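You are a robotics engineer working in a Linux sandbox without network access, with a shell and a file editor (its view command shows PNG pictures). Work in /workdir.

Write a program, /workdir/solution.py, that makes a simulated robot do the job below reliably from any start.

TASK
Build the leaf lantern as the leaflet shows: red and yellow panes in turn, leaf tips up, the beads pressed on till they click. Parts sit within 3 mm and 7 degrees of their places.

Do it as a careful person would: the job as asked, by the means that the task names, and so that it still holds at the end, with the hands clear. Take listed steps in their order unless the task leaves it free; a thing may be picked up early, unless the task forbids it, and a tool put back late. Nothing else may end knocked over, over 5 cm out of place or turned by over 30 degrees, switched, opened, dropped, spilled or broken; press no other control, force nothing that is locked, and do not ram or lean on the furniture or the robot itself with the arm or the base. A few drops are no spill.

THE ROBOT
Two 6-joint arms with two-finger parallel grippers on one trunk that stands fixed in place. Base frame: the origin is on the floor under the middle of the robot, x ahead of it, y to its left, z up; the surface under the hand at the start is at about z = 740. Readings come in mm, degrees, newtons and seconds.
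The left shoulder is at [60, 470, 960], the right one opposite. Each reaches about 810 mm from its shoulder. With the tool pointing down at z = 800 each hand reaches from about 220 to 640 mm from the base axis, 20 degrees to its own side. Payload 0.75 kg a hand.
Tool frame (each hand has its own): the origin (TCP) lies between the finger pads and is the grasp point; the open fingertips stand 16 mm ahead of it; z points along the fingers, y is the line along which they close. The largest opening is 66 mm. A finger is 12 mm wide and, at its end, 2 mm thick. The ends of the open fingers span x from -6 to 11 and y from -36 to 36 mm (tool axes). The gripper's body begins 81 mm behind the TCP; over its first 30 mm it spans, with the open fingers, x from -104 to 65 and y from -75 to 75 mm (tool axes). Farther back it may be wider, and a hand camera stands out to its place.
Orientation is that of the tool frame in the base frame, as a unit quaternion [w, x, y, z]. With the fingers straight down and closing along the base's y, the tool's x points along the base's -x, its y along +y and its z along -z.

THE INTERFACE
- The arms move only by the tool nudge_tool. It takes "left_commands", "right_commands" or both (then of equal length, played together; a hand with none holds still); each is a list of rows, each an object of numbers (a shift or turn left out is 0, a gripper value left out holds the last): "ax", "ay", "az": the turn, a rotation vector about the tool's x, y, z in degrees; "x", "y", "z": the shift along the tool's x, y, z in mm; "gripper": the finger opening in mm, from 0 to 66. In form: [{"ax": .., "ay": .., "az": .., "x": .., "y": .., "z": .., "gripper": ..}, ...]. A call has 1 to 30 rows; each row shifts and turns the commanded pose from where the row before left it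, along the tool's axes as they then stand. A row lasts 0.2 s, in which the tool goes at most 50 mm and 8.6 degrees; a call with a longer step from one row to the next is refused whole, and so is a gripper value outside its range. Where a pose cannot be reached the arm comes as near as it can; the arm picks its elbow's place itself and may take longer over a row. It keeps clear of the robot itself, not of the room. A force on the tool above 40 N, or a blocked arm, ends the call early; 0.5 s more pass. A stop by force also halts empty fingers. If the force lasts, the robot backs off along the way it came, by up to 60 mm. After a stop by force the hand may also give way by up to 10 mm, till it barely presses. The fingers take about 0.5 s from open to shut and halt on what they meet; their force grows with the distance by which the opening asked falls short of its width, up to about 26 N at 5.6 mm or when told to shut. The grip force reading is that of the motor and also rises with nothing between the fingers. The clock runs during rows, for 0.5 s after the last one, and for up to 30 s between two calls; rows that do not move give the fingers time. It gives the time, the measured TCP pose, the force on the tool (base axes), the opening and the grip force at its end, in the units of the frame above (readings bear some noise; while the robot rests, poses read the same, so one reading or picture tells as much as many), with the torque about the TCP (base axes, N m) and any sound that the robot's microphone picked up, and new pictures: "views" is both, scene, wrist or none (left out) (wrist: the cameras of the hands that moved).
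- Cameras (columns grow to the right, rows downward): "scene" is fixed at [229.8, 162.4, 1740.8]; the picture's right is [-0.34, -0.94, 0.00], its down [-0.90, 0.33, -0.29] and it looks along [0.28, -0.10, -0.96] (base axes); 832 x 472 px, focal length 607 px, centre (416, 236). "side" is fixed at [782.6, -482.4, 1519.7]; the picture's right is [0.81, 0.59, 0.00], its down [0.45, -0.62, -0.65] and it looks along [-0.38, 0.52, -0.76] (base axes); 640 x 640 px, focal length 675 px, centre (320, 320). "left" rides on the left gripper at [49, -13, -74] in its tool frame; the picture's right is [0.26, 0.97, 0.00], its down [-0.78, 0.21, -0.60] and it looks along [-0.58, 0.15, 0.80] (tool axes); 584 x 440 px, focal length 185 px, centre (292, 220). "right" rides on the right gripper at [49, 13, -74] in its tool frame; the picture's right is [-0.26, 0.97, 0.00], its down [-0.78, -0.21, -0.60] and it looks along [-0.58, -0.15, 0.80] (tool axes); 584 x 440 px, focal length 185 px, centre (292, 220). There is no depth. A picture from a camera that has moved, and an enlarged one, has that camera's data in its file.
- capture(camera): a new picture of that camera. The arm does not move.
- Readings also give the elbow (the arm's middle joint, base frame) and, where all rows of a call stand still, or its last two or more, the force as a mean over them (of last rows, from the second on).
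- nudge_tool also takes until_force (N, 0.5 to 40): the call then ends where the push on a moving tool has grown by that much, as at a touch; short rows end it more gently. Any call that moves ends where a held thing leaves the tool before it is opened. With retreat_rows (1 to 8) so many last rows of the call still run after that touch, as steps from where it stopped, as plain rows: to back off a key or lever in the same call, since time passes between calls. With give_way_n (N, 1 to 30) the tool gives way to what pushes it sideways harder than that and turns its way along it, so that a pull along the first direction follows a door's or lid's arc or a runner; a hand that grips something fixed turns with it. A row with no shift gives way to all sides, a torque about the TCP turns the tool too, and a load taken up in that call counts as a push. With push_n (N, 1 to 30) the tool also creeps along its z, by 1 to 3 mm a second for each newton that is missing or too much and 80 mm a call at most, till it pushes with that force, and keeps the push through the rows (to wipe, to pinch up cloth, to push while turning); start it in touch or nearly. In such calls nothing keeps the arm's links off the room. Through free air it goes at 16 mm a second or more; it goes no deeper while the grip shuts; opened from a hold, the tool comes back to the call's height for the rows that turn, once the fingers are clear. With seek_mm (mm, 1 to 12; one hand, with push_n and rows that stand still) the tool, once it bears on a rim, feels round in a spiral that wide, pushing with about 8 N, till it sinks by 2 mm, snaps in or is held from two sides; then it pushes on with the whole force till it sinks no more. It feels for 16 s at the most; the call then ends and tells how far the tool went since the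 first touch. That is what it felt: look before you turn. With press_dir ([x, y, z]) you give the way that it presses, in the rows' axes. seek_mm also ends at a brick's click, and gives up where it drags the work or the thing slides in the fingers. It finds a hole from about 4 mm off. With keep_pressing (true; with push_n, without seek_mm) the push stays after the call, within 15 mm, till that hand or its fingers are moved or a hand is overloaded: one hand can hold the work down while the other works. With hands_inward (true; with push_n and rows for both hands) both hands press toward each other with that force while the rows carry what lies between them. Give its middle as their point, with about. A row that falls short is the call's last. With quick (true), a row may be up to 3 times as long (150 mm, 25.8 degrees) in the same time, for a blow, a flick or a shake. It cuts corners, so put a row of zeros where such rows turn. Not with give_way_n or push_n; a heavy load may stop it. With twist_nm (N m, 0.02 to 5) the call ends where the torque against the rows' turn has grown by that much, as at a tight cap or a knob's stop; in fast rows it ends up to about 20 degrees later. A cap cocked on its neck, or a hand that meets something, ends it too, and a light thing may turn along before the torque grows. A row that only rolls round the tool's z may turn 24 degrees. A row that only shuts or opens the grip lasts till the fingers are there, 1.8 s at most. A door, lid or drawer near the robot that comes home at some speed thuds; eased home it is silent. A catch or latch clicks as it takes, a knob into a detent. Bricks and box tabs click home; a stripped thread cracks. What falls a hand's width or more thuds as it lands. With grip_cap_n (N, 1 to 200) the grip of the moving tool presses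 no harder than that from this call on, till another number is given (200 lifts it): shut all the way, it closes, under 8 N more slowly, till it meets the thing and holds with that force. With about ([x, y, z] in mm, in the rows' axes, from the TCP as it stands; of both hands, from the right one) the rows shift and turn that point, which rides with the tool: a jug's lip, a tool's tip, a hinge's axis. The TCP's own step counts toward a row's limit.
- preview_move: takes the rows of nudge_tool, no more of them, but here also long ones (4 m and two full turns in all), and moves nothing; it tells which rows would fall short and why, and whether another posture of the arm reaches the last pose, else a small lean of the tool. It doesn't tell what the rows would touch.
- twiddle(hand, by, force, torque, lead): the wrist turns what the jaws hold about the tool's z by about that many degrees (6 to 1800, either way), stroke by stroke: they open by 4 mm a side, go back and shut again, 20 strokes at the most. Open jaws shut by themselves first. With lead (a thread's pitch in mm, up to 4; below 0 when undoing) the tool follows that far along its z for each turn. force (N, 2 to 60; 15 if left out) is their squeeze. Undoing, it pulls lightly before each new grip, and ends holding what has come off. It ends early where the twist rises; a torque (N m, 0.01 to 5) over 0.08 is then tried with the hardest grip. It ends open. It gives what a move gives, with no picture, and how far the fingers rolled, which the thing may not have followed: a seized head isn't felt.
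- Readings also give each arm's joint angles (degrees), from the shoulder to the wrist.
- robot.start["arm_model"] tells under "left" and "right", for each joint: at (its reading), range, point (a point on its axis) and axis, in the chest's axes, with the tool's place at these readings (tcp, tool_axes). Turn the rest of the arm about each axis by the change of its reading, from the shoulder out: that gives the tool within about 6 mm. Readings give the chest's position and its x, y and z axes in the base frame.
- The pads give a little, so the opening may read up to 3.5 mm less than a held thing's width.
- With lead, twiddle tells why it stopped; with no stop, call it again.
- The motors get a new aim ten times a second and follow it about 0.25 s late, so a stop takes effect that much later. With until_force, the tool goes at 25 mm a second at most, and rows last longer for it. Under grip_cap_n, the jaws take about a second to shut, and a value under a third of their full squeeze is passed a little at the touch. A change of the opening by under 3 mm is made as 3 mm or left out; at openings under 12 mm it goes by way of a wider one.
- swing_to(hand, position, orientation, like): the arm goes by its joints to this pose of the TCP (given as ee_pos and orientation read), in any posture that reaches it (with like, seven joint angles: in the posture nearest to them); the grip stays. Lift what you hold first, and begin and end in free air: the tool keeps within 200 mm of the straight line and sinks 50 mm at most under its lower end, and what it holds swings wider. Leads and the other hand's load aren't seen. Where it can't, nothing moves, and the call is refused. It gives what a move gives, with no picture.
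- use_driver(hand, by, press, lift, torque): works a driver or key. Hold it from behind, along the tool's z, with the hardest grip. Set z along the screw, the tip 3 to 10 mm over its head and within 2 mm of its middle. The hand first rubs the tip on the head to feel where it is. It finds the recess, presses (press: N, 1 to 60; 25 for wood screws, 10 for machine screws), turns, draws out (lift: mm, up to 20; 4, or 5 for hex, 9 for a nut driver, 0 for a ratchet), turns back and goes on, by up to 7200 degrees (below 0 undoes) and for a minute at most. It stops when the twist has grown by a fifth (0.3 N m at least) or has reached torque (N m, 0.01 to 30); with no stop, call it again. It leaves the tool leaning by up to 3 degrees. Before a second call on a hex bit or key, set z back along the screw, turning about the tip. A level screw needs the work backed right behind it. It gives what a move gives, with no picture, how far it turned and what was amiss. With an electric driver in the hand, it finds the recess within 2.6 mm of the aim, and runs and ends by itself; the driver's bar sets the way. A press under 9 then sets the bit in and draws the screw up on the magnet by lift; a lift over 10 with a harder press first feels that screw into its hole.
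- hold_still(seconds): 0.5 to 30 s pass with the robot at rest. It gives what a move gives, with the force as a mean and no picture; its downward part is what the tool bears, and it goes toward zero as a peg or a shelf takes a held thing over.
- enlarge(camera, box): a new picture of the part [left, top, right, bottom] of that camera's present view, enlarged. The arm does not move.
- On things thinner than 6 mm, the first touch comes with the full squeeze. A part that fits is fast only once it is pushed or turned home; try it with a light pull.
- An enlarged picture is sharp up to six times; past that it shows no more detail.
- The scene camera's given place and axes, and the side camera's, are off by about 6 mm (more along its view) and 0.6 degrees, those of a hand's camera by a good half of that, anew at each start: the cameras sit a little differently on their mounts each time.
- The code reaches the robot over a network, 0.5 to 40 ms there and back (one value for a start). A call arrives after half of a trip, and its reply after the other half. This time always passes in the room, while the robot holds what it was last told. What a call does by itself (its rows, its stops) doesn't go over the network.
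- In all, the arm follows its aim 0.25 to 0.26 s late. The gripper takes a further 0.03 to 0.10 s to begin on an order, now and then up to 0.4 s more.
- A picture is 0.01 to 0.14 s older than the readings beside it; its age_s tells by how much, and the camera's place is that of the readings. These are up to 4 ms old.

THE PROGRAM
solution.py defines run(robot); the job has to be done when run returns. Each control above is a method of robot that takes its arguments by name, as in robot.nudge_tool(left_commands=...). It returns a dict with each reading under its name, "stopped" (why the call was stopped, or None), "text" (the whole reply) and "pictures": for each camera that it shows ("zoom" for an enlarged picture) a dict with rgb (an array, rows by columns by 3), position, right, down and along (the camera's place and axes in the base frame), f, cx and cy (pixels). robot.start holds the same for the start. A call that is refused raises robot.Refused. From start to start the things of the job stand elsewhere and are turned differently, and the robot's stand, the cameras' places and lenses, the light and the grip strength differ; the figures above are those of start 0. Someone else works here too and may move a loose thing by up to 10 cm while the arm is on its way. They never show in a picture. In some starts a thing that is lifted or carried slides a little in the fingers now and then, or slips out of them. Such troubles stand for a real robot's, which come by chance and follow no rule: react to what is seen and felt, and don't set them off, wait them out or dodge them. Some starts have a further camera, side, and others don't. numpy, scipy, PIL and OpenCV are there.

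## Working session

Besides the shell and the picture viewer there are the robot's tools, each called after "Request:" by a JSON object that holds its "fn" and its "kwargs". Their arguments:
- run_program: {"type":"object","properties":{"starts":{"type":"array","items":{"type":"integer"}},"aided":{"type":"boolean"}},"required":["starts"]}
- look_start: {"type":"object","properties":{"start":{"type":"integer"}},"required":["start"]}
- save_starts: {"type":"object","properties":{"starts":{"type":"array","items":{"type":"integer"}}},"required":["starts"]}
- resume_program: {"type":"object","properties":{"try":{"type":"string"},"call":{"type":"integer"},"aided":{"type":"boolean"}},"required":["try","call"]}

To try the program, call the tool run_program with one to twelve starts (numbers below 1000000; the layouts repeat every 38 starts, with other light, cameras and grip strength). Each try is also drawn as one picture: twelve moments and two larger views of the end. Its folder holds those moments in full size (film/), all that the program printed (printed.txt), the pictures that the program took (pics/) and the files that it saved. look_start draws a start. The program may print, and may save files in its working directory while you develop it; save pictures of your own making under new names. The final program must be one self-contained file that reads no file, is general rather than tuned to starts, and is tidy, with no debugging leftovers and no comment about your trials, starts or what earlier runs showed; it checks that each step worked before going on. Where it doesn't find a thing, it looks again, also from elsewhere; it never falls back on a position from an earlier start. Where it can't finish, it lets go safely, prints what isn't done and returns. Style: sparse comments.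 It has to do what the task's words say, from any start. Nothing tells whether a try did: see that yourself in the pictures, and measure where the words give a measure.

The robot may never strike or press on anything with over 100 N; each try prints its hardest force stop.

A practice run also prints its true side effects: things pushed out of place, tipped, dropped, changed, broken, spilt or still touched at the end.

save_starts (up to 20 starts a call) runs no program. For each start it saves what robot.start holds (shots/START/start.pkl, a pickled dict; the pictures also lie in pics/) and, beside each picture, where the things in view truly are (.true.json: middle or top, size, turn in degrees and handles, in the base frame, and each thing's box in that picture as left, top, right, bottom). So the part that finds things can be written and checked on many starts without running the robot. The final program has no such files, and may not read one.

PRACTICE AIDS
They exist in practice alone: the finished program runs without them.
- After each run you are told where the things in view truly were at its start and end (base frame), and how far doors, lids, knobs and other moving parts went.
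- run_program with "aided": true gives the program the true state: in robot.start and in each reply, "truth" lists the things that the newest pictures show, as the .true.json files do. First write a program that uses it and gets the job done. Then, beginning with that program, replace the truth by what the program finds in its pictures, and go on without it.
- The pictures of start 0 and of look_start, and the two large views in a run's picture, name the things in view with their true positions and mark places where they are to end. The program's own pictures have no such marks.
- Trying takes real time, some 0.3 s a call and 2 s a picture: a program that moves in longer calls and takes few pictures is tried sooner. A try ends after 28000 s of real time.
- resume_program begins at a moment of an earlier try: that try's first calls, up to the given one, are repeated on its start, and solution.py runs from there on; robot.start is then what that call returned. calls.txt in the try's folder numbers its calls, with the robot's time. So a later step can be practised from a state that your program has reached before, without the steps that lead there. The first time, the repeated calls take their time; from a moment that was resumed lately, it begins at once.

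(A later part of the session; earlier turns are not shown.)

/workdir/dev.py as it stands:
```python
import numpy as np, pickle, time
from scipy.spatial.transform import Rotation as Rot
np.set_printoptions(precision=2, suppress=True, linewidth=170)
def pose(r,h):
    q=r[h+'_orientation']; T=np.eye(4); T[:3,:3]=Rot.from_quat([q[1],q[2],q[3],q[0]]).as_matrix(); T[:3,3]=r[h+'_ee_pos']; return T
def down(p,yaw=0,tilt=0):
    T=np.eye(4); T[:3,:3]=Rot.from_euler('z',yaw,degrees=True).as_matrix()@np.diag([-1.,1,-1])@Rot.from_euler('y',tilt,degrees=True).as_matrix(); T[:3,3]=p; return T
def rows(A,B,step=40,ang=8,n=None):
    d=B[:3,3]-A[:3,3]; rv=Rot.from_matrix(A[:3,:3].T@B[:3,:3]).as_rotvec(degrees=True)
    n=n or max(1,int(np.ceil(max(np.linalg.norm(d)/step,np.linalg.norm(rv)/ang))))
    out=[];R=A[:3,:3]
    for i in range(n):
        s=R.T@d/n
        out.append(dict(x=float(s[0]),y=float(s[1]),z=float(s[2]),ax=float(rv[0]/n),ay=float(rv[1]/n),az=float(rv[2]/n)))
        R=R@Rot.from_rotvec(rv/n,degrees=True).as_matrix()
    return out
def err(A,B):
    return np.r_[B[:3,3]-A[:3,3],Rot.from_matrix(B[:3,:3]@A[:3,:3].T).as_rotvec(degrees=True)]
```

```bash
mkdir -p /workdir/src && cd /workdir && cat > src/a_geom.py <<'EOF'
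import itertools
import math

import cv2
import numpy as np
from scipy import ndimage
from scipy.optimize import least_squares
from scipy.spatial.transform import Rotation

cv2.setNumThreads(1)
RAD = math.pi / 180
EX, EY, EZ = np.eye(3)


# ---------------------------------------------------------------- geometry

def unit(v):
    v = np.asarray(v, float)
    return v / np.linalg.norm(v, axis=-1, keepdims=True)


def rot(vec):
    return cv2.Rodrigues(np.asarray(vec, float).reshape(3, 1))[0]


def rotvec(R):
    return Rotation.from_matrix(R[:3, :3]).as_rotvec()


def frame(R=None, p=(0, 0, 0)):
    T = np.eye(4)
    if R is not None:
        T[:3, :3] = R
    T[:3, 3] = p
    return T


def shift(x=0.0, y=0.0, z=0.0):
    return frame(None, (x, y, z))


def turn(axis, degrees):
    return frame(rot(np.asarray(axis, float) * degrees * RAD))


def raised(T, dz):
    return shift(z=dz) @ T


def inv(T):
    R = T[:3, :3].T
    return frame(R, -R @ T[:3, 3])


def apply(T, pts):
    return np.asarray(pts, float) @ T[:3, :3].T + T[:3, 3]


def nudged(T, d):
    """T shifted by d[:3] and turned by d[3:] about its own origin, in outer axes."""
    return frame(rot(d[3:]) @ T[:3, :3], T[:3, 3] + d[:3])


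def gap(A, B):
    """The d for which nudged(A, d) is B."""
    return np.r_[B[:3, 3] - A[:3, 3], rotvec(B[:3, :3] @ A[:3, :3].T)]


def heading(T):
    return math.degrees(math.atan2(T[1, 0], T[0, 0]))


def lean(T):
    return math.degrees(math.acos(min(1.0, max(-1.0, T[2, 2]))))


def wrap(a, period=360.0):
    return (a + period / 2) % period - period / 2


def upright(p, yaw=0.0):
    return shift(*p) @ turn(EZ, yaw)


def ring(radius, z=0.0, n=6, phase=0.0):
    a = (phase + np.arange(n) * 360.0 / n) * RAD
    return np.c_[radius * np.cos(a), radius * np.sin(a), np.full(n, float(z))]
EOF
cat > src/b_view.py <<'EOF'


# ---------------------------------------------------------------- pictures

class View:
    """A picture with its camera's pose T (x right, y down, z along the view)."""

    def __init__(self, pic, T=None):
        self.rgb = np.asarray(pic["rgb"])
        self.f, self.c = float(pic["f"]), np.array([pic["cx"], pic["cy"]], float) - 0.5
        u, _, vt = np.linalg.svd(np.c_[pic["right"], pic["down"], pic["along"]])
        self.told = frame(u @ vt, pic["position"])
        self.T = self.told if T is None else T
        self.size = np.array(self.rgb.shape[1::-1])

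    def project(self, pts):
        p = (np.asarray(pts, float) - self.T[:3, 3]) @ self.T[:3, :3]
        return self.f * p[..., :2] / np.maximum(p[..., 2:], 1e-3) + self.c

    def rays(self, px):
        px = np.asarray(px, float)
        return np.concatenate([(px - self.c) / self.f, np.ones(px.shape[:-1] + (1,))], -1)

    def on_level(self, px, z):
        d = self.rays(px) @ self.T[:3, :3].T
        return self.T[:3, 3] + d * ((z - self.T[2, 3]) / d[..., 2:])

    def inside(self, px, margin=2):
        return np.all((px >= margin) & (px <= self.size - 1 - margin), -1)


def is_green(rgb):
    r, g, b = cv2.split(cv2.GaussianBlur(rgb, (0, 0), 1.2).astype(np.float32) + 2)
    return (g > 1.16 * r) & (g > 0.98 * b) & (g < 1.6 * b) & (g > 22)


def grid_ridges(view):
    """Points on the mat's printed lines: their rays, the normals of their lines' planes, their contrast."""
    mask = cv2.erode(is_green(view.rgb).astype(np.uint8), np.ones((5, 5), np.uint8))
    g = np.log(view.rgb.astype(np.float32).sum(2) + 12)
    g = cv2.GaussianBlur(g, (0, 0), 1.0)
    d1, d2, mid = np.array([-0.5, 0, 0.5]), np.array([1.0, -2, 1]), np.array([0.0, 1, 0])
    gx, gy, xx, yy, xy = (cv2.sepFilter2D(g, -1, a, b) for a, b in
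                          ((d1, mid), (mid, d1), (d2, mid), (mid, d2), (d1, d1)))
    root = np.sqrt((xx - yy) ** 2 / 4 + xy ** 2)
    strong, weak = root - (xx + yy) / 2, root + (xx + yy) / 2
    v, u = np.nonzero((mask > 0) & (strong > 0.012) & (np.abs(weak) < 0.35 * strong))
    a = 0.5 * np.arctan2(2 * xy[v, u], (xx - yy)[v, u]) + math.pi / 2
    n = np.c_[np.cos(a), np.sin(a)]
    t = (gx[v, u] * n[:, 0] + gy[v, u] * n[:, 1]) / strong[v, u]
    keep = np.abs(t) < 0.55
    px, n = (np.c_[u, v] + t[:, None] * n)[keep], n[keep]
    rays = view.rays(px)
    planes = unit(np.cross(rays, np.c_[-n[:, 1], n[:, 0], np.zeros(len(n))]))
    return rays, planes, strong[v, u][keep]


def grid_pose(view, guess, slack=1.0):
    """The camera's pose over the mat's grid (the plane z = 0, bold lines at multiples of 50), or None."""
    rays, planes, strength = grid_ridges(view)
    if len(rays) < 400:
        return None
    R, p = guess[:3, :3].copy(), guess[:3, 3].copy()
    for scale in (0.2, 0.15, 0.1, 0.07, 0.05, 0.05)[0 if slack > 0.5 else 4:]:
        n = planes @ R.T
        across = (np.abs(n[:, 0]) > np.abs(n[:, 1])).astype(int)
        e = n[np.arange(len(n)), across]
        J = np.cross(n, np.eye(3)[across])
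        w = np.minimum(strength, 0.05) / (1 + (e / scale) ** 2) ** 2
        hold = 0.002 * w.sum() if slack <= 0.5 else 1e-6
        R = rot(np.linalg.solve((J.T * w) @ J + hold * np.eye(3), -(J.T * w) @ e)) @ R
    d = rays @ R.T
    ok = (np.abs(e) < 0.15) & (d[:, 2] < -0.3 * np.linalg.norm(d, axis=1))
    rays, strength, axis = rays[ok], strength[ok], 1 - across[ok]
    if min((axis == 0).sum(), (axis == 1).sum()) < 120:
        return None
    rows = np.arange(len(rays))

    # Height and phase: where the lines fall in step with a 10 mm pitch.
    d = rays @ R.T
    slope = -d[rows, axis] / d[:, 2]
    middle = np.median(-d[:, :2] / d[:, 2:], 0)
    near = np.exp(-0.5 * np.sum((-d[:, :2] / d[:, 2:] - middle) ** 2, 1) * (p[2] / 70) ** 2)
    heights = p[2] + np.arange(-30, 30.1, 0.5) * max(slack, 0.25)
    pick = rows[::1 + len(rows) // 2500]
    waves = np.exp(2j * math.pi / 10 * np.outer(heights, slope[pick])) * near[pick]
    sums = np.stack([waves[:, axis[pick] == k].sum(1) for k in (0, 1)], 1)
    best = np.argmax(np.abs(sums).sum(1))
    p[2] = heights[best]
    p[:2] += wrap(-np.angle(sums[best]) * 10 / (2 * math.pi) - p[:2], 10)

    for reach, scale in ((50, 1.5), (70, 1.2), (100, 1.0), (150, 0.8), (300, 0.6), (900, 0.4), (900, 0.4), (900, 0.3)):
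        d = rays @ R.T
        hit = d * (-p[2] / d[:, 2:])
        at = (hit + p)[rows, axis]
        e = wrap(at, 10)
        grad = np.eye(3)[axis] - np.outer(d[rows, axis] / d[:, 2], EZ)
        J = np.c_[grad, np.cross(hit, grad)]
        mm_per_px = np.linalg.norm(grad, axis=1) * (hit @ R[:, 2]) / view.f
        w = np.minimum(strength, 0.06) / 0.06 * (mm_per_px < 2.2) / mm_per_px ** 2
        w *= np.exp(-0.5 * np.sum((hit[:, :2] - middle * p[2]) ** 2, 1) / reach ** 2)
        w /= (1 + (e / (scale * np.maximum(mm_per_px, 0.8))) ** 2) ** 2
        H = (J.T * w) @ J + 1e-6 * np.eye(6)
        step = np.linalg.solve(H, -(J.T * w) @ e)
        p, R = p + step[:3], rot(step[3:]) @ R
    sharp = mm_per_px < 2.2
    fits = sharp & (np.abs(e) < 0.6 * mm_per_px)
    if fits.sum() < 250 or fits.sum() < 0.5 * sharp.sum():
        return None

    bold = []
    for k in (0, 1):
        m = fits & (axis == k)
        line = np.round(at[m] / 10).astype(int) % 5
        level = np.log(strength[m] * mm_per_px[m])
        score = np.array([np.median(level[line == i]) if (line == i).sum() > 8 else -9 for i in range(5)])
        order = np.argsort(score)
        bold.append(score[order[-1]] - score[order[-2]])
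        if slack > 0.5:
            p[k] = guess[k, 3] + wrap(p[k] - 10 * order[-1] - guess[k, 3], 50)
        else:
            p[k] = guess[k, 3] + wrap(p[k] - guess[k, 3], 10)
    return frame(R, p), np.linalg.inv(H) * 0.25, min(bold), (fits.sum(), sharp.sum())
EOF
cat > t_grid.py <<'EOF'
import pickle,sys,time
exec(open('src/a_geom.py').read()+open('src/b_view.py').read())
np.set_printoptions(precision=2, suppress=True, linewidth=170)
log=pickle.load(open(sys.argv[1]+'/log.pkl','rb'))
for h,r in log[1:]:
    v=View(r['pictures'][h]); g=raised(v.told,-749)
    t=time.time(); o=grid_pose(v,g); t=time.time()-t
    if o is None: print(h,g[:3,3],'none'); continue
    d=gap(g,o[0]); s=np.sqrt(np.diag(o[1]))
    print(h,g[:3,3],d[:3],d[3:]/RAD,'sd',s[:3],s[3:]/RAD,'bold %.2f'%o[2],o[3][0],o[3][1],'%.2f'%t)
EOF
python3 t_grid.py runs/004_start3
```

```text
left [382.9  49.6 261.6] [-11.26   4.46  -4.33] [-0.5  -0.88 -1.29] sd [0.2  0.16 0.06] [0.03 0.04 0.01] bold 0.26 4790 5022 0.06
left [416.9  65.  214.2] [-14.28   4.91  -4.05] [-0.45 -0.83 -1.4 ] sd [0.08 0.09 0.04] [0.02 0.02 0.01] bold 0.12 6331 6686 0.04
left [398.4 285.5 216.4] [24.62 16.14 -8.64] [-1.03 -4.85 -2.14] sd [0.24 0.64 0.26] [0.17 0.07 0.03] bold 0.15 1329 2426 0.04
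left [358.1  46.8 168.2] [-11.27   8.56  -3.77] [-0.61 -1.11 -1.79] sd [0.07 0.06 0.03] [0.02 0.02 0.01] bold 0.21 5602 5946 0.05
left [551.8 380.8 243.5] [-13.71  11.22  -5.33] [ 0.27 -1.74 -1.54] sd [1.65 1.45 0.56] [0.35 0.38 0.07] bold 0.56 869 979 0.02
left [423.8 110.4 172.2] [-13.57  10.44  -4.32] [-0.36 -1.54 -1.64] sd [0.05 0.07 0.02] [0.02 0.01 0.01] bold 0.06 7154 7669 0.04
left [416.9 255.5 210.8] [-10.42   9.56  -3.96] [ 0.1  -1.05 -1.8 ] sd [0.2  0.19 0.19] [0.05 0.05 0.02] bold 0.23 2727 3772 0.03
left [406.6 144.2 170.4] [-12.29  10.28  -3.52] [-0.35 -1.14 -1.93] sd [0.06 0.08 0.03] [0.03 0.02 0.01] bold 0.09 4911 5307 0.03
left [504.4 165.  202.3] [-12.06   5.74  -4.75] [-0.13 -1.07 -1.42] sd [0.1  0.08 0.04] [0.02 0.03 0.01] bold 0.20 5510 5849 0.03
left [350.  117.2 147.7] [-11.47   9.16  -3.8 ] [-0.58 -1.11 -1.99] sd [0.08 0.05 0.03] [0.02 0.03 0.01] bold 0.26 4320 4671 0.04
left [435.7 169.2 227.5] [-9.94  7.36 -4.22] [-0.08 -1.16 -1.71] sd [0.18 0.09 0.06] [0.02 0.05 0.01] bold 0.30 4157 4452 0.03
left [404.   66.7 167.9] [-12.3    9.15  -4.87] [-0.59 -1.37 -1.59] sd [0.07 0.08 0.03] [0.03 0.02 0.01] bold 0.21 5069 5310 0.03
left [484.6 236.7 225.5] [-10.88   9.51  -5.25] [ 0.01 -1.22 -1.67] sd [0.21 0.13 0.05] [0.03 0.05 0.01] bold 0.18 4213 4426 0.03
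left [419.4 -24.8 129.5] [-12.7    9.63  -4.15] [-0.69 -1.38 -1.47] sd [0.03 0.04 0.02] [0.01 0.01 0.01] bold 0.25 4844 5330 0.04
left [501.9  25.4 214.8] [-14.98   9.94  -3.52] [-0.34 -1.74 -1.34] sd [0.11 0.09 0.04] [0.02 0.03 0.01] bold 0.21 4745 4988 0.03
left [334.2  -5.3 156.2] [-13.87   9.54  -3.79] [-0.81 -1.51 -1.57] sd [0.06 0.05 0.04] [0.02 0.02 0.01] bold 0.25 4795 5112 0.03
left [336.5 142.2 204.8] [-13.87  10.91  -2.87] [-0.58 -1.02 -1.89] sd [0.15 0.19 0.09] [0.05 0.04 0.02] bold 0.11 2456 2642 0.03
left [277.1 108.3 161.7] [-12.13   8.78  -5.06] [-0.9  -1.21 -1.67] sd [0.1  0.08 0.08] [0.02 0.04 0.01] bold 0.27 3926 4206 0.03
left [215.  292.2 187.9] none
left [286.1  -6.2 145.5] [-12.97   4.19  -3.64] [-0.81 -1.1  -1.61] sd [0.09 0.07 0.07] [0.02 0.04 0.01] bold 0.23 4031 4346 0.04
left [335.1 183.8 213. ] [-11.25   9.28  -4.46] [-0.38 -1.29 -1.78] sd [0.19 0.13 0.08] [0.03 0.05 0.01] bold 0.20 3382 3575 0.03
left [308.   29.6 163.6] [-12.01   8.58  -4.61] [-0.86 -1.29 -1.56] sd [0.07 0.06 0.05] [0.01 0.03 0.01] bold 0.28 5235 5516 0.04
right [354.9 -37.9 269.7] none
right [307.9  64.4 191.7] [-2.44  3.82  8.3 ] [-0.63  2.75  1.96] sd [0.14 0.13 0.08] [0.03 0.04 0.01] bold 0.20 5048 5285 0.04
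right [367.6  65.9 261.9] [-23.2   13.75   3.08] [-3.32 -1.06  2.47] sd [0.31 0.65 0.21] [0.13 0.07 0.02] bold 0.23 2648 5131 0.03
right [ 240.1 -103.5  171.9] [-4.1   2.92  9.06] [-1.18  2.97  1.  ] sd [0.09 0.15 0.13] [0.03 0.04 0.02] bold 0.49 4305 4509 0.04
right [274.1 -52.7 246.8] none
right [ 295.4 -228.4  168.2] [-7.09  2.45  8.39] [-0.13  2.52  0.96] sd [0.09 0.14 0.08] [0.04 0.03 0.01] bold 0.01 4786 5064 0.04
right [ 269.3 -158.7  239.8] [-5.47  6.61  9.13] [-0.24  2.87  1.11] sd [0.35 0.29 0.23] [0.06 0.09 0.02] bold 0.19 2930 3039 0.03
right [234.7 -75.6 184. ] [-2.14  4.37  7.39] [-0.54  1.98  0.99] sd [0.16 0.15 0.14] [0.03 0.05 0.02] bold 0.15 3246 3450 0.03
right [304.7 -24.6 258.7] none
right [ 255.4 -180.4  166. ] none
right [ 307.3 -186.2  205.3] [-8.64  5.47  9.38] [-0.29  2.51  0.87] sd [0.2  0.08 0.06] [0.02 0.05 0.01] bold 0.22 5916 6181 0.04
right [ 245.8 -127.6  188.2] [-4.45  4.3  10.42] [-0.8   3.19  1.01] sd [0.12 0.16 0.13] [0.03 0.04 0.02] bold 0.19 4510 4732 0.03
right [214.7 -73.8 229.4] [-3.08  3.89 10.3 ] [-1.55  3.12  1.36] sd [0.22 0.43 0.29] [0.08 0.07 0.04] bold 0.43 3183 3385 0.03
right [ 217.1 -150.   177.4] none
right [ 256.3 -224.7  218.6] [-6.55  4.06  9.62] [-0.4   3.02  1.05] sd [0.17 0.23 0.17] [0.05 0.05 0.02] bold 0.09 4349 4580 0.04
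right [ 224.6 -114.7  187.4] [-4.8   4.25 10.78] [-0.64  2.82  1.  ] sd [0.17 0.19 0.19] [0.04 0.04 0.02] bold 0.13 3439 4055 0.04
right [311.1  41.7 236.1] none
right [ 245.8 -210.5  158.1] [-6.11  4.94 10.91] [-0.54  3.03  0.54] sd [0.07 0.11 0.08] [0.03 0.03 0.01] bold 0.27 4746 5078 0.04
right [335.5 -19.5 254.5] [-4.69  4.63  9.09] [-0.39  2.91  1.86] sd [0.23 0.22 0.1 ] [0.04 0.05 0.01] bold 0.27 4729 4917 0.04
right [199.3 -73.8 168.8] [-3.53  0.41  8.07] [-1.27  2.27  1.28] sd [0.14 0.28 0.24] [0.06 0.06 0.04] bold 0.18 2076 2303 0.03
right [ 400.9 -263.3  248.6] [-7.42  4.72  8.61] [0.67 2.87 1.52] sd [0.2  0.25 0.07] [0.05 0.04 0.01] bold 0.16 4645 4898 0.03
right [ 286.3 -222.8  169.2] [-6.92  3.11  8.98] [-0.55  2.83  0.7 ] sd [0.08 0.12 0.08] [0.03 0.03 0.01] bold 0.09 5194 5477 0.04
```

```bash
cd /workdir && cat > t_rect.py <<'EOF'
import pickle,sys,time
exec(open('src/a_geom.py').read()+open('src/b_view.py').read())
from PIL import Image
log=pickle.load(open(sys.argv[1]+'/log.pkl','rb'))
X,Y=np.meshgrid(np.arange(700,200,-0.6),np.arange(400,-420,-0.6),indexing='ij')
P=np.stack([X,Y,0*X],-1); acc=np.zeros(P.shape); W=np.zeros(X.shape)+1e-9
for h,r in log[1:]:
    v=View(r['pictures'][h]); g=raised(v.told,-749)
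    o=grid_pose(v,g)
    if o is None or o[3][0]<0.85*o[3][1]: continue
    v.T=o[0]; px=v.project(P).astype(np.float32)
    im=cv2.remap(v.rgb,px[...,0],px[...,1],cv2.INTER_LINEAR)
    ok=v.inside(px)&(((P-v.T[:3,3])@v.T[:3,2])>10)
    gm=cv2.remap(is_green(v.rgb).astype(np.uint8),px[...,0],px[...,1],cv2.INTER_NEAREST)
    w=ok*(0.001+gm)*(200/np.linalg.norm(P-v.T[:3,3],axis=-1))**8
    acc+=im*w[...,None]; W+=w
Image.fromarray(np.clip(acc/W[...,None]*1.4,0,255).astype(np.uint8)).save('pics/rect.png')
EOF
python3 t_rect.py runs/004_start3
```

```text
(no output)
```

View /workdir/pics/rect.png

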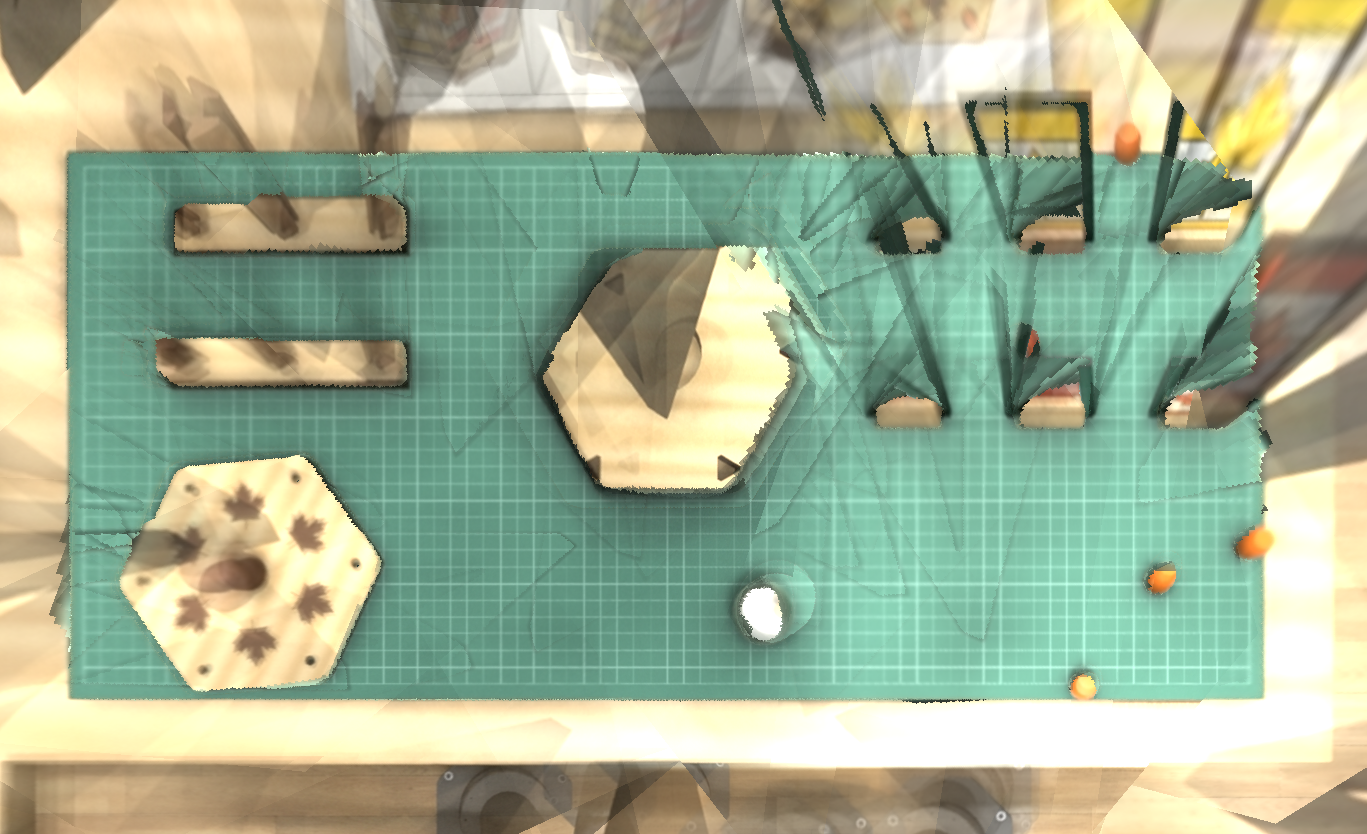

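```bash
cd /workdir && cat > t_fit.py <<'EOF'
import pickle,sys,time
exec(open('src/a_geom.py').read()+open('src/b_view.py').read())
from dev import pose
np.set_printoptions(precision=2, suppress=True, linewidth=190)
J6=[0,1,3,4,5,6]
class Kin:
    def __init__(s,st,h):
        m=st['arm_model'][h]; c=np.array([0,0,960.])
        s.q0=np.array(m['at'])[J6]*RAD; s.ax=unit(np.array(m['axis'])[J6]); s.pt=np.array(m['point'])[J6]+c
        u,_,vt=np.linalg.svd(np.array(m['tool_axes']).T); s.T0=frame(u@vt,np.array(m['tcp'])+c)
    def fk(s,q,jac=False):
        T=np.eye(4); A=[];P=[]
        for a,p,d in zip(s.ax,s.pt,q-s.q0):
            A.append(T[:3,:3]@a);P.append(apply(T,p)); R=rot(a*d); T=T@frame(R,p-R@p)
        T=T@s.T0
        if jac:
            A=np.array(A);P=np.array(P); return T,np.r_[np.cross(A,T[:3,3]-P).T,A.T],A,P
        return T
    def ik(s,T,q):
        for i in range(10):
            F,J,_,_=s.fk(q,True); q=q+np.linalg.solve(J,gap(F,T))
        return q
if __name__=='__main__':
  log=pickle.load(open(sys.argv[1]+'/log.pkl','rb'))
  for hand in ('left','right'):
    k=Kin(log[0][1],hand); D=[]
    for h,r in log[1:]:
        if h!=hand: continue
        v=View(r['pictures'][h]); g=raised(v.told,-749); o=grid_pose(v,g)
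        qr=np.array(r[h+'_joint angles'])[J6]*RAD
        q=k.ik(pose(r,h),qr)
        C=inv(pose(r,h))@v.told
        if o is None or o[3][0]<0.85*o[3][1]: continue
        D.append((q,o[0],r,C,(q-qr)/RAD))
    C=D[0][3]; print(hand,len(D),C,'q-qr',np.std([d[4] for d in D],0),np.mean([d[4] for d in D],0))
    def grav(q):
        T,J,A,P=k.fk(q,True)
        ms=[(1.5,(P[1]+P[2])/2,1),(1.0,(P[2]+P[4])/2,2),(0.5,P[4],3),(1.0,apply(T,[-10,0,-110]),5)]
        return np.array([sum(m*9.81e-3*np.cross(c-P[j],[0,0,-1])@A[j] for m,c,l in ms if l>=j) for j in range(6)])
    G=[grav(d[0]) for d in D]
    def res(x,full=False):
        out=[]
        for (q,Tm,r,_,_),g in zip(D,G):
            T=nudged(np.eye(4),np.r_[x[12:15],0,0,0])@k.fk(q+x[:6]*RAD+x[6:12]*g*RAD)@nudged(C,np.r_[x[15:18],x[18:21]*RAD])
            T=raised(T,-749); T[:3,3]=(T[:3,3]-[450,0,0])*(1+x[21]/100)+[450,0,0]
            e=gap(T,Tm)
            if full:
                J=k.fk(q,True)[1]; Tt=k.fk(q); e2=e.copy(); e2[:3]+=np.cross(e[3:],Tt[:3,3]-(Tt@C)[:3,3])
                print(q/RAD,e[:3],e[3:]/RAD,'dq',np.linalg.solve(J,e2)/RAD, np.round(J.T@np.r_[np.array(r[hand+'_contact_force'])/1000,r[hand+'_torque']],2))
            out+=list(e[:3])+list(e[3:]/RAD*4)
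        return np.r_[out,x[:6]/5,x[6:12]/1,x[12:15]/30,x[15:18]/3,x[18:21]/.35,x[21]/10]
    x=least_squares(res,np.zeros(22)).x; print(x); res(x,True)
EOF
python3 t_fit.py runs/004_start3
```

```text
left 19 [[  0.26  -0.78  -0.58  48.12]
 [  0.97   0.21   0.15 -12.52]
 [  0.    -0.6    0.8  -74.13]
 [  0.     0.     0.     1.  ]] q-qr [0.04 0.06 0.11 0.07 0.09 0.06] [ 0.01  0.   -0.01 -0.    0.01  0.02]
[ -0.02   0.06  -0.12  -0.6   -1.09  -1.47   0.    -0.01   0.03  -0.29  -0.17  -0.01 -16.01   7.69  -1.36  -2.72  -1.27   2.52   0.06   0.01   0.03  -0.01]
[ 51.08  60.85  13.41  -0.22 106.65   0.92] [ 0.79 -0.36  0.22] [0.02 0.2  0.04] dq [ -0.07   5.2  -10.45   0.14   5.39  -0.01] [ 0.03 -0.17 -0.22  0.02 -0.25 -0.01]
[ 52.64  64.71  16.37  -5.42 104.89 -48.28] [-0.19 -0.02  0.29] [ 0.01 -0.07  0.14] dq [ 0.02 -0.07  0.09 -0.05 -0.04  0.15] [-0.47 -0.2  -0.41 -0.16 -0.54  0.02]
[49.77 39.56 71.7  -2.14 68.17 73.  ] [-0.07 -0.08  0.14] [-0.11 -0.01  0.05] dq [-0.   -0.05  0.08  0.06 -0.12  0.03] [-0.52 -0.84 -0.83 -0.13 -0.22  0.01]
[ 5.34 40.4  56.34  2.14 86.8  34.22] [-1.52  0.36 -0.55] [-0.03 -0.49  0.01] dq [-0.02 -0.68  1.26 -0.01 -1.07 -0.05] [-0.09  1.    2.21 -0.09  1.47 -0.03]
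[ 38.41  31.18  88.46   9.63  56.68 110.21] [ 0.04 -0.13 -0.19] [0.07 0.02 0.03] dq [ 0.02  0.04 -0.05 -0.06  0.05  0.09] [ 0.12 -0.52 -0.76  0.02 -0.23 -0.08]
[38.96 28.37 90.89 -5.92 61.18 98.82] [ 0.39 -0.03 -0.2 ] [-0.02  0.04  0.  ] dq [-0.04  0.08 -0.09  0.05  0.03 -0.06] [-0.16 -1.11 -1.05 -0.04 -0.2   0.03]
[ 35.34  61.65  23.48  -0.45  96.33 -23.32] [ 0.    0.05 -0.23] [ 0.08  0.01 -0.02] dq [ 0.01  0.06 -0.07 -0.06  0.07 -0.01] [ 0.29 -0.95 -1.74  0.05 -1.87  0.01]
[45.5  30.08 93.06 -5.31 55.42 75.62] [ 0.02  0.12 -0.01] [-0.09 -0.09  0.  ] dq [-0.01 -0.06  0.1  -0.01 -0.18  0.01] [ 0.07 -0.64 -0.84  0.04 -0.26  0.01]
[36.   33.93 69.33 -3.31 71.21 21.44] [ 0.34 -0.31 -0.06] [0.12 0.05 0.04] dq [ 0.02  0.15 -0.25 -0.07  0.21  0.07] [ 0.08 -0.57 -2.11  0.04 -1.4   0.04]
[42.12 42.55 68.41  9.18 70.91 73.84] [-0.07 -0.09 -0.07] [ 0.    0.05 -0.03] dq [ 0.01  0.03 -0.04  0.03  0.05 -0.03] [-0.29 -0.9  -1.14 -0.02 -0.49 -0.  ]
[24.21 36.57 66.27 -0.07 79.36 35.2 ] [ 0.64 -0.18 -0.34] [ 0.1   0.03 -0.08] dq [ 0.02  0.21 -0.3  -0.09  0.16 -0.05] [ 0.1  -0.08 -1.52  0.09 -1.2   0.02]
[ 48.39  60.    41.77   7.59  78.43 103.38] [-0.22 -0.33  0.01] [-0.04 -0.01  0.05] dq [ 0.04 -0.01  0.02  0.02 -0.05  0.08] [-0.2  -0.9  -2.25  0.04 -1.94 -0.  ]
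[ 42.02  48.87  47.48   9.57  77.15 146.39] [ 0.06  0.01 -0.5 ] [ 0.07 -0.01 -0.05] dq [ 0.    0.06 -0.04 -0.05  0.02 -0.04] [-0.23 -0.35 -2.17  0.05 -2.01 -0.02]
[ 54.05  37.65  81.27  13.76  54.66 115.98] [-0.53 -0.15  0.37] [-0.03  0.05 -0.08] dq [ 0.04 -0.05  0.02  0.06  0.04 -0.06] [ 0.09 -0.98 -0.86  0.1  -0.16 -0.01]
[ 47.62  14.88 105.28  -1.02  65.55 143.64] [0.92 0.51 0.16] [-0.03  0.14  0.01] dq [-0.19  0.05 -0.11  0.12  0.13 -0.24] [-0.15  0.22  1.8  -0.08  1.03 -0.06]
[49.06 27.28 98.67 13.84 57.83 53.35] [-0.17  0.61  0.12] [-0.07  0.08 -0.05] dq [-0.06 -0.07  0.14  0.12 -0.02 -0.19] [0.51 0.1  1.4  0.05 1.01 0.  ]
[62.48 50.66 54.79  4.06 67.41 -3.5 ] [-0.59 -0.11  0.37] [-0.11  0.02 -0.05] dq [ 0.05 -0.12  0.16  0.08 -0.12 -0.03] [-0.03 -1.11 -0.84 -0.02 -0.2   0.  ]
[ 38.58  15.94 103.08   1.87  59.35  59.51] [0.3  0.06 0.09] [ 0.07 -0.04 -0.03] dq [-0.01  0.03 -0.08 -0.1   0.06  0.01] [-0.47 -0.1  -1.62 -0.11 -0.95 -0.  ]
[52.28 36.66 80.97 12.61 61.57 73.94] [-0.14  0.08  0.37] [ 0.06  0.17 -0.04] dq [-0.02  0.01 -0.07  0.08  0.23 -0.05] [-0.3  -0.7  -0.8  -0.09 -0.23 -0.04]
right 14 [[ -0.26  -0.78  -0.58  48.37]
 [  0.97  -0.21  -0.15  12.33]
 [ -0.    -0.59   0.8  -74.24]
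 [  0.     0.     0.     1.  ]] q-qr [0.03 0.05 0.06 0.07 0.06 0.07] [ 0.01 -0.01  0.   -0.01  0.01  0.02]
[-0.84  0.14  0.89  2.16  1.74 -2.82  0.   -0.   -0.09  0.31  0.12  0.01 -4.03  8.59  5.8   0.89  2.63 -4.91 -0.06 -0.16 -0.04 -0.31]
[ 60.2   48.98  50.35   3.27  80.28 104.65] [ 0.08 -0.31  0.18] [0.07 0.   0.17] dq [-0.04 -0.07  0.11  0.04 -0.09 -0.22] [-0.1  -0.63 -1.09 -0.08 -0.72 -0.03]
[ 65.5   31.2   87.55  -0.3   66.59 -27.83] [-0.25 -0.02 -0.54] [-0.03 -0.08  0.05] dq [ 0.06  0.03  0.07 -0.09 -0.11  0.05] [ 0.17  0.26  1.41  0.13  0.95 -0.01]
[ 47.51  14.93 113.4    9.71  47.28 -52.11] [ 0.25 -0.61 -0.3 ] [ 0.16 -0.06 -0.1 ] dq [-0.12 -0.07  0.16  0.13 -0.24 -0.14] [ 0.06 -0.81 -1.01  0.08 -0.21 -0.  ]
[ 48.14   6.21 111.4    2.24  63.09  92.5 ] [0.34 0.33 0.51] [-0.01  0.06 -0.07] dq [-0.02  0.04 -0.16  0.04  0.16  0.05] [-0.43  0.16 -0.22 -0.16 -0.32  0.03]
[ 58.03  16.77 111.51  16.32  46.1  108.02] [ 0.43 -0.06 -0.98] [-0.11 -0.17 -0.07] dq [ 0.01  0.11  0.01 -0.25 -0.17  0.2 ] [ 0.17 -0.85 -0.83  0.14 -0.1  -0.02]
[ 43.06  14.16 106.52  -2.42  54.15  45.83] [-1.01 -0.06 -0.03] [ 0.06 -0.21 -0.06] dq [ 0.13 -0.21  0.3  -0.15 -0.27  0.27] [-0.17  0.01 -1.63 -0.11 -0.95 -0.03]
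[ 60.89  27.28  91.13   1.44  68.07 -13.74] [ 0.22  0.49 -0.07] [-0.12  0.03 -0.07] dq [ 0.    0.15 -0.22 -0.03  0.19  0.09] [0.17 0.44 1.56 0.11 0.89 0.  ]
[ 69.39  27.56  80.77   1.84  72.12 -25.69] [0.15 0.99 0.97] [-0.33  0.28  0.02] dq [-0.01  0.31 -0.65  0.14  0.75 -0.05] [ 0.06  0.28  1.34  0.01  0.96 -0.01]
[ 52.26   8.86 111.81   4.3   59.29 -32.03] [0.05 0.09 0.1 ] [-0.01 -0.01 -0.02] dq [ 0.    0.01 -0.03 -0.01  0.02  0.04] [ 0.27  0.06 -0.64  0.13 -0.35 -0.01]
[ 52.79  19.03 111.87   2.98  54.16 -12.16] [0.42 0.43 0.21] [ 0.   -0.01 -0.11] dq [-0.03  0.05 -0.14 -0.    0.08  0.09] [0.01 0.3  1.12 0.04 0.68 0.02]
[53.   34.24 64.68  0.94 80.07 85.9 ] [-0.26 -0.14  0.47] [-0.03  0.06  0.13] dq [ 0.   -0.02 -0.05  0.03  0.13 -0.13] [ 0.14 -0.13  0.19  0.05  0.23 -0.01]
[ 69.81  27.79  91.88   6.87  52.86 -25.9 ] [-0.31 -1.12 -0.96] [-0.   -0.11  0.13] dq [ 0.03 -0.12  0.41 -0.08 -0.32 -0.1 ] [-0.05 -0.31 -0.89 -0.06 -0.42 -0.04]
[ 34.47  18.6   90.69   5.29  70.25 -57.75] [-0.24  0.29  0.55] [0.05 0.   0.02] dq [ 0.04 -0.05 -0.04  0.04  0.06  0.01] [-0.36 -0.66 -1.11 -0.13 -0.4  -0.03]
[ 51.27  17.53 110.58   1.26  53.59 -43.67] [ 0.13 -0.3  -0.1 ] [ 0.07 -0.12 -0.04] dq [-0.03 -0.06  0.1  -0.06 -0.17  0.04] [ 0.15 -0.54 -0.34  0.08  0.1   0.  ]
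```

```bash
cd /workdir; cat >> dev.py <<'EOF'
exec(open('/workdir/src/a_geom.py').read()+open('/workdir/src/b_view.py').read())
J6=[0,1,3,4,5,6]
class Kin:
    def __init__(s,st,h):
        m=st['arm_model'][h]; c=np.array([0,0,960.])
        s.q0=np.array(m['at'])[J6]*RAD; s.ax=unit(np.array(m['axis'])[J6]); s.pt=np.array(m['point'])[J6]+c
        u,_,vt=np.linalg.svd(np.array(m['tool_axes']).T); s.T0=frame(u@vt,np.array(m['tcp'])+c)
    def fk(s,q,jac=False):
        T=np.eye(4); A=[];P=[]
        for a,p,d in zip(s.ax,s.pt,q-s.q0):
            A.append(T[:3,:3]@a);P.append(apply(T,p)); R=rot(a*d); T=T@frame(R,p-R@p)
        T=T@s.T0
        if jac:
            A=np.array(A);P=np.array(P); return T,np.r_[np.cross(A,T[:3,3]-P).T,A.T],A,P
        return T
    def ik(s,T,q):
        for i in range(30):
            F,J,_,_=s.fk(q,True); d=np.linalg.solve(J,gap(F,T)); q=q+d/max(1,abs(d).max()/0.3)
            if abs(d).max()<1e-7: break
        return q
class DArm:
    def __init__(s,robot,h):
        s.robot=robot;s.h=h;s.k=Kin(robot.start,h);s.qc=s.k.q0.copy();s.r=robot.start
    def q(s): return s.k.ik(pose(s.r,s.h),np.array(s.r[s.h+'_joint angles'])[J6]*RAD)
    def goq(s,q,n0=0,grip=None,n=None,**kw):
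        A,B=s.k.fk(s.qc),s.k.fk(q); g=gap(A,B)
        n=n or int(max(1,np.linalg.norm(g[:3])/35,np.linalg.norm(g[3:])/RAD/6,abs(q-s.qc).max()/RAD/6))+1
        rr=[]
        for i in range(n):
            rr+=rows(s.k.fk(s.qc+(q-s.qc)*i/n),s.k.fk(s.qc+(q-s.qc)*(i+1)/n),n=1)
        if grip is not None: rr[0]['gripper']=grip
        rr+=[{}]*n0
        while rr:
            s.r=s.robot.nudge_tool(**{s.h+'_commands':rr[:30]},**kw); rr=rr[30:]
        s.qc=q.copy(); return s.r
    def go(s,T,**kw):
        q=s.k.ik(T,s.qc); assert q[2]>18*RAD and np.abs(gap(s.k.fk(q),T)).max()<.1,(q/RAD)
        return s.goq(q,**kw)
EOF
cat > solution.py <<'EOF'
import sys; sys.path.insert(0,'/workdir')
from dev import *
def run(robot):
    log=[]
    a=DArm(robot,'left'); b=DArm(robot,'right')
    b.go(down([330,-420,1000]))
    for pi,T in enumerate([down([480,150,940]),down([300,200,900],40),down([520,20,930],-40,-40)]):
        a.go(T); q0=a.qc.copy()
        sc=np.array([1,1,1.5,2,2,2])*RAD
        seq=list(np.arange(0,1.2,.1))+list(np.arange(1.2,-1.3,-.1))+list(np.arange(-1.3,1.2,.25))
        for s in seq:
            r=a.goq(q0+sc*s,n=1,n0=1); log.append((pi,a.qc.copy(),a.q(),dict(r),a.k.fk(a.q(),True)[1]))
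        rng=np.random.default_rng(pi)
        for i in range(14):
            r=a.goq(q0+sc*rng.uniform(-2,2,6),n=[1,4][i%2],n0=0); log.append((pi+10,a.qc.copy(),a.q(),dict(r),a.k.fk(a.q(),True)[1]))
            r=a.goq(a.qc,n=1,n0=2); log.append((pi+20,a.qc.copy(),a.q(),dict(r),a.k.fk(a.q(),True)[1]))
    pickle.dump(log,open('log.pkl','wb'))
EOF
python3 -c "
from dev import *
print(down([520,20,930],-40,-40), down([0,0,0],0,30))"
```

```text
[[ -0.59   0.64   0.49 520.  ]
 [  0.49   0.77  -0.41  20.  ]
 [ -0.64   0.    -0.77 930.  ]
 [  0.     0.     0.     1.  ]] [[-0.87  0.   -0.5   0.  ]
 [ 0.    1.    0.    0.  ]
 [ 0.5   0.   -0.87  0.  ]
 [ 0.    0.    0.    1.  ]]
```

Request:
{"fn": "run_program", "kwargs": {"starts": [1,3]}}

```text
start 1: the program crashed; ended at 56 s after 58 calls; force stops 0; side effects: none; picture: runs/005_start1/film.png
truly, at the start (base frame, mm): lantern base middle [482.0, 90.0, 763.0], turned -90.0 degrees; electric tea light middle [317.0, 52.0, 768.0], turned -166.0 degrees; grooved post middle [492.0, 370.0, 809.0], turned -90.0 degrees; grooved post middle [492.0, 315.0, 809.0], turned -90.0 degrees; grooved post middle [492.0, 260.0, 809.0], turned -90.0 degrees; grooved post middle [572.0, 370.0, 809.0], turned -90.0 degrees; grooved post middle [572.0, 315.0, 809.0], turned -90.0 degrees; grooved post middle [572.0, 260.0, 809.0], turned -90.0 degrees; red leaf pane middle [463.0, -55.0, 793.0], turned -90.0 degrees; yellow leaf pane middle [568.0, -55.0, 793.0], turned -90.0 degrees; red leaf pane middle [463.0, -140.0, 793.0], turned -90.0 degrees; yellow leaf pane middle [568.0, -140.0, 793.0], turned -90.0 degrees; red leaf pane middle [463.0, -225.0, 793.0], turned -90.0 degrees; yellow leaf pane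 middle [568.0, -225.0, 793.0], turned -90.0 degrees; lantern roof middle [377.0, 310.0, 764.0], turned -90.0 degrees; wooden bead middle [329.0, -224.0, 757.0], turned 134.0 degrees
truly, at the end (base frame, mm): lantern base middle [482.0, 90.0, 763.0], turned -90.0 degrees; electric tea light middle [317.0, 52.0, 768.0], turned -166.0 degrees; grooved post middle [492.0, 370.0, 809.0], turned -90.0 degrees; grooved post middle [492.0, 315.0, 809.0], turned -90.0 degrees; grooved post middle [492.0, 260.0, 809.0], turned -90.0 degrees; grooved post middle [572.0, 370.0, 809.0], turned -90.0 degrees; grooved post middle [572.0, 315.0, 809.0], turned -90.0 degrees; grooved post middle [572.0, 260.0, 809.0], turned -90.0 degrees; red leaf pane middle [463.0, -55.0, 793.0], turned -90.0 degrees; yellow leaf pane middle [568.0, -55.0, 793.0], turned -90.0 degrees; red leaf pane middle [463.0, -140.0, 793.0], turned -90.0 degrees; yellow leaf pane middle [568.0, -140.0, 793.0], turned -90.0 degrees; red leaf pane middle [463.0, -225.0, 793.0], turned -90.0 degrees; yellow leaf pane middle [568.0, -225.0, 793.0], turned -90.0 degrees; lantern roof middle [377.0, 310.0, 764.0], turned -90.0 degrees; wooden bead middle [329.0, -224.0, 757.0], turned 134.0 degrees
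Traceback (most recent call last):
  File "solution.py", line 15, in run
    r=a.goq(q0+sc*rng.uniform(-2,2,6),n=[1,4][i%2],n0=0); log.append((pi+10,a.qc.copy(),a.q(),dict(r),a.k.fk(a.q(),True)[1]))
  File "/workdir/dev.py", line 52, in goq
    s.r=s.robot.nudge_tool(**{s.h+'_commands':rr[:30]},**kw); rr=rr[30:]
        ~~~~~~~~~~~~~~~~~~^^^^^^^^^^^^^^^^^^^^^^^^^^^^^^^^^^
Refused: row 1 steps farther than a row can; nothing moved

start 3: the program crashed; ended at 55 s after 58 calls; force stops 0; side effects: none; picture: runs/005_start3/film.png
truly, at the start (base frame, mm): lantern base middle [482.0, -10.0, 763.0], turned -90.0 degrees; electric tea light middle [344.0, -68.0, 768.0], turned 165.0 degrees; grooved post middle [492.0, 270.0, 809.0], turned -90.0 degrees; grooved post middle [492.0, 215.0, 809.0], turned -90.0 degrees; grooved post middle [492.0, 160.0, 809.0], turned -90.0 degrees; grooved post middle [572.0, 270.0, 809.0], turned -90.0 degrees; grooved post middle [572.0, 215.0, 809.0], turned -90.0 degrees; grooved post middle [572.0, 160.0, 809.0], turned -90.0 degrees; red leaf pane middle [463.0, -155.0, 793.0], turned -90.0 degrees; yellow leaf pane middle [568.0, -155.0, 793.0], turned -90.0 degrees; red leaf pane middle [463.0, -240.0, 793.0], turned -90.0 degrees; yellow leaf pane middle [568.0, -240.0, 793.0], turned -90.0 degrees; red leaf pane middle [463.0, -325.0, 793.0], turned -90.0 degrees; yellow leaf pane middle [568.0, -325.0, 793.0], turned -90.0 degrees; lantern roof middle [368.0, 236.0, 764.0], turned -25.0 degrees; wooden bead middle [300.0, -259.0, 757.0], turned 163.0 degrees
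truly, at the end (base frame, mm): lantern base middle [482.0, -10.0, 763.0], turned -90.0 degrees; electric tea light middle [344.0, -68.0, 768.0], turned 165.0 degrees; grooved post middle [492.0, 270.0, 809.0], turned -90.0 degrees; grooved post middle [492.0, 215.0, 809.0], turned -90.0 degrees; grooved post middle [492.0, 160.0, 809.0], turned -90.0 degrees; grooved post middle [572.0, 270.0, 809.0], turned -90.0 degrees; grooved post middle [572.0, 215.0, 809.0], turned -90.0 degrees; grooved post middle [572.0, 160.0, 809.0], turned -90.0 degrees; red leaf pane middle [463.0, -155.0, 793.0], turned -90.0 degrees; yellow leaf pane middle [568.0, -155.0, 793.0], turned -90.0 degrees; red leaf pane middle [463.0, -240.0, 793.0], turned -90.0 degrees; yellow leaf pane middle [568.0, -240.0, 793.0], turned -90.0 degrees; red leaf pane middle [463.0, -325.0, 793.0], turned -90.0 degrees; yellow leaf pane middle [568.0, -325.0, 793.0], turned -90.0 degrees; lantern roof middle [368.0, 236.0, 764.0], turned -25.0 degrees; wooden bead middle [300.0, -259.0, 757.0], turned 163.0 degrees
Traceback (most recent call last):
  File "solution.py", line 15, in run
    r=a.goq(q0+sc*rng.uniform(-2,2,6),n=[1,4][i%2],n0=0); log.append((pi+10,a.qc.copy(),a.q(),dict(r),a.k.fk(a.q(),True)[1]))
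  File "/workdir/dev.py", line 52, in goq
    s.r=s.robot.nudge_tool(**{s.h+'_commands':rr[:30]},**kw); rr=rr[30:]
        ~~~~~~~~~~~~~~~~~~^^^^^^^^^^^^^^^^^^^^^^^^^^^^^^^^^^
Refused: row 1 steps farther than a row can; nothing moved
```

```bash
cd /workdir; cat > t_fr.py <<'EOF'
from dev import *
import sys
log=pickle.load(open(sys.argv[1]+'/log.pkl','rb'))
for pi,qc,q,r,J in log:
    if pi%10 not in eval(sys.argv[2]): continue
    F=np.array(r.get('left_mean force',r['left_contact_force']))
    print(pi,'%.1f'%r['t'],'q',q/RAD,'qc-q',(qc-q)/RAD,'tau',J.T@np.r_[F/1000,r['left_torque']])
EOF
ls runs; python3 t_fr.py runs/005_start1 [0]
```

```text
002_start0
003_start0
004_start1
004_start12
004_start3
004_start9
005_start1
005_start3Traceback (most recent call last):
  File "/workdir/t_fr.py", line 3, in <module>
    log=pickle.load(open(sys.argv[1]+'/log.pkl','rb'))
                    ~~~~^^^^^^^^^^^^^^^^^^^^^^^^^^^^^
FileNotFoundError: [Errno 2] No such file or directory: 'runs/005_start1/log.pkl'
```

```bash
cd /workdir; cat > solution.py <<'EOF'
import sys; sys.path.insert(0,'/workdir')
from dev import *
def run(robot):
    log=[]
    a=DArm(robot,'left'); b=DArm(robot,'right')
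    b.go(down([330,-420,1000]))
    for pi,T in enumerate([down([480,150,940]),down([300,200,900],40),down([520,20,930],-40,-40)]):
        a.go(T); q0=a.qc.copy()
        sc=np.array([1,1,1.5,2,2,2])*RAD
        seq=list(np.arange(0,1.2,.1))+list(np.arange(1.2,-1.3,-.1))+list(np.arange(-1.3,1.2,.25))
        for s in seq:
            r=a.goq(q0+sc*s,n=1,n0=1); log.append((pi,a.qc.copy(),a.q(),dict(r),a.k.fk(a.q(),True)[1]))
        rng=np.random.default_rng(pi)
        for i in range(14):
            r=a.goq(q0+sc*rng.uniform(-1.5,1.5,6),n=[None,8][i%2],n0=0); log.append((pi+10,a.qc.copy(),a.q(),dict(r),a.k.fk(a.q(),True)[1]))
            r=a.goq(a.qc,n=1,n0=2); log.append((pi+20,a.qc.copy(),a.q(),dict(r),a.k.fk(a.q(),True)[1]))
        pickle.dump(log,open('log.pkl','wb'))
EOF
```

```text
(no output)
```

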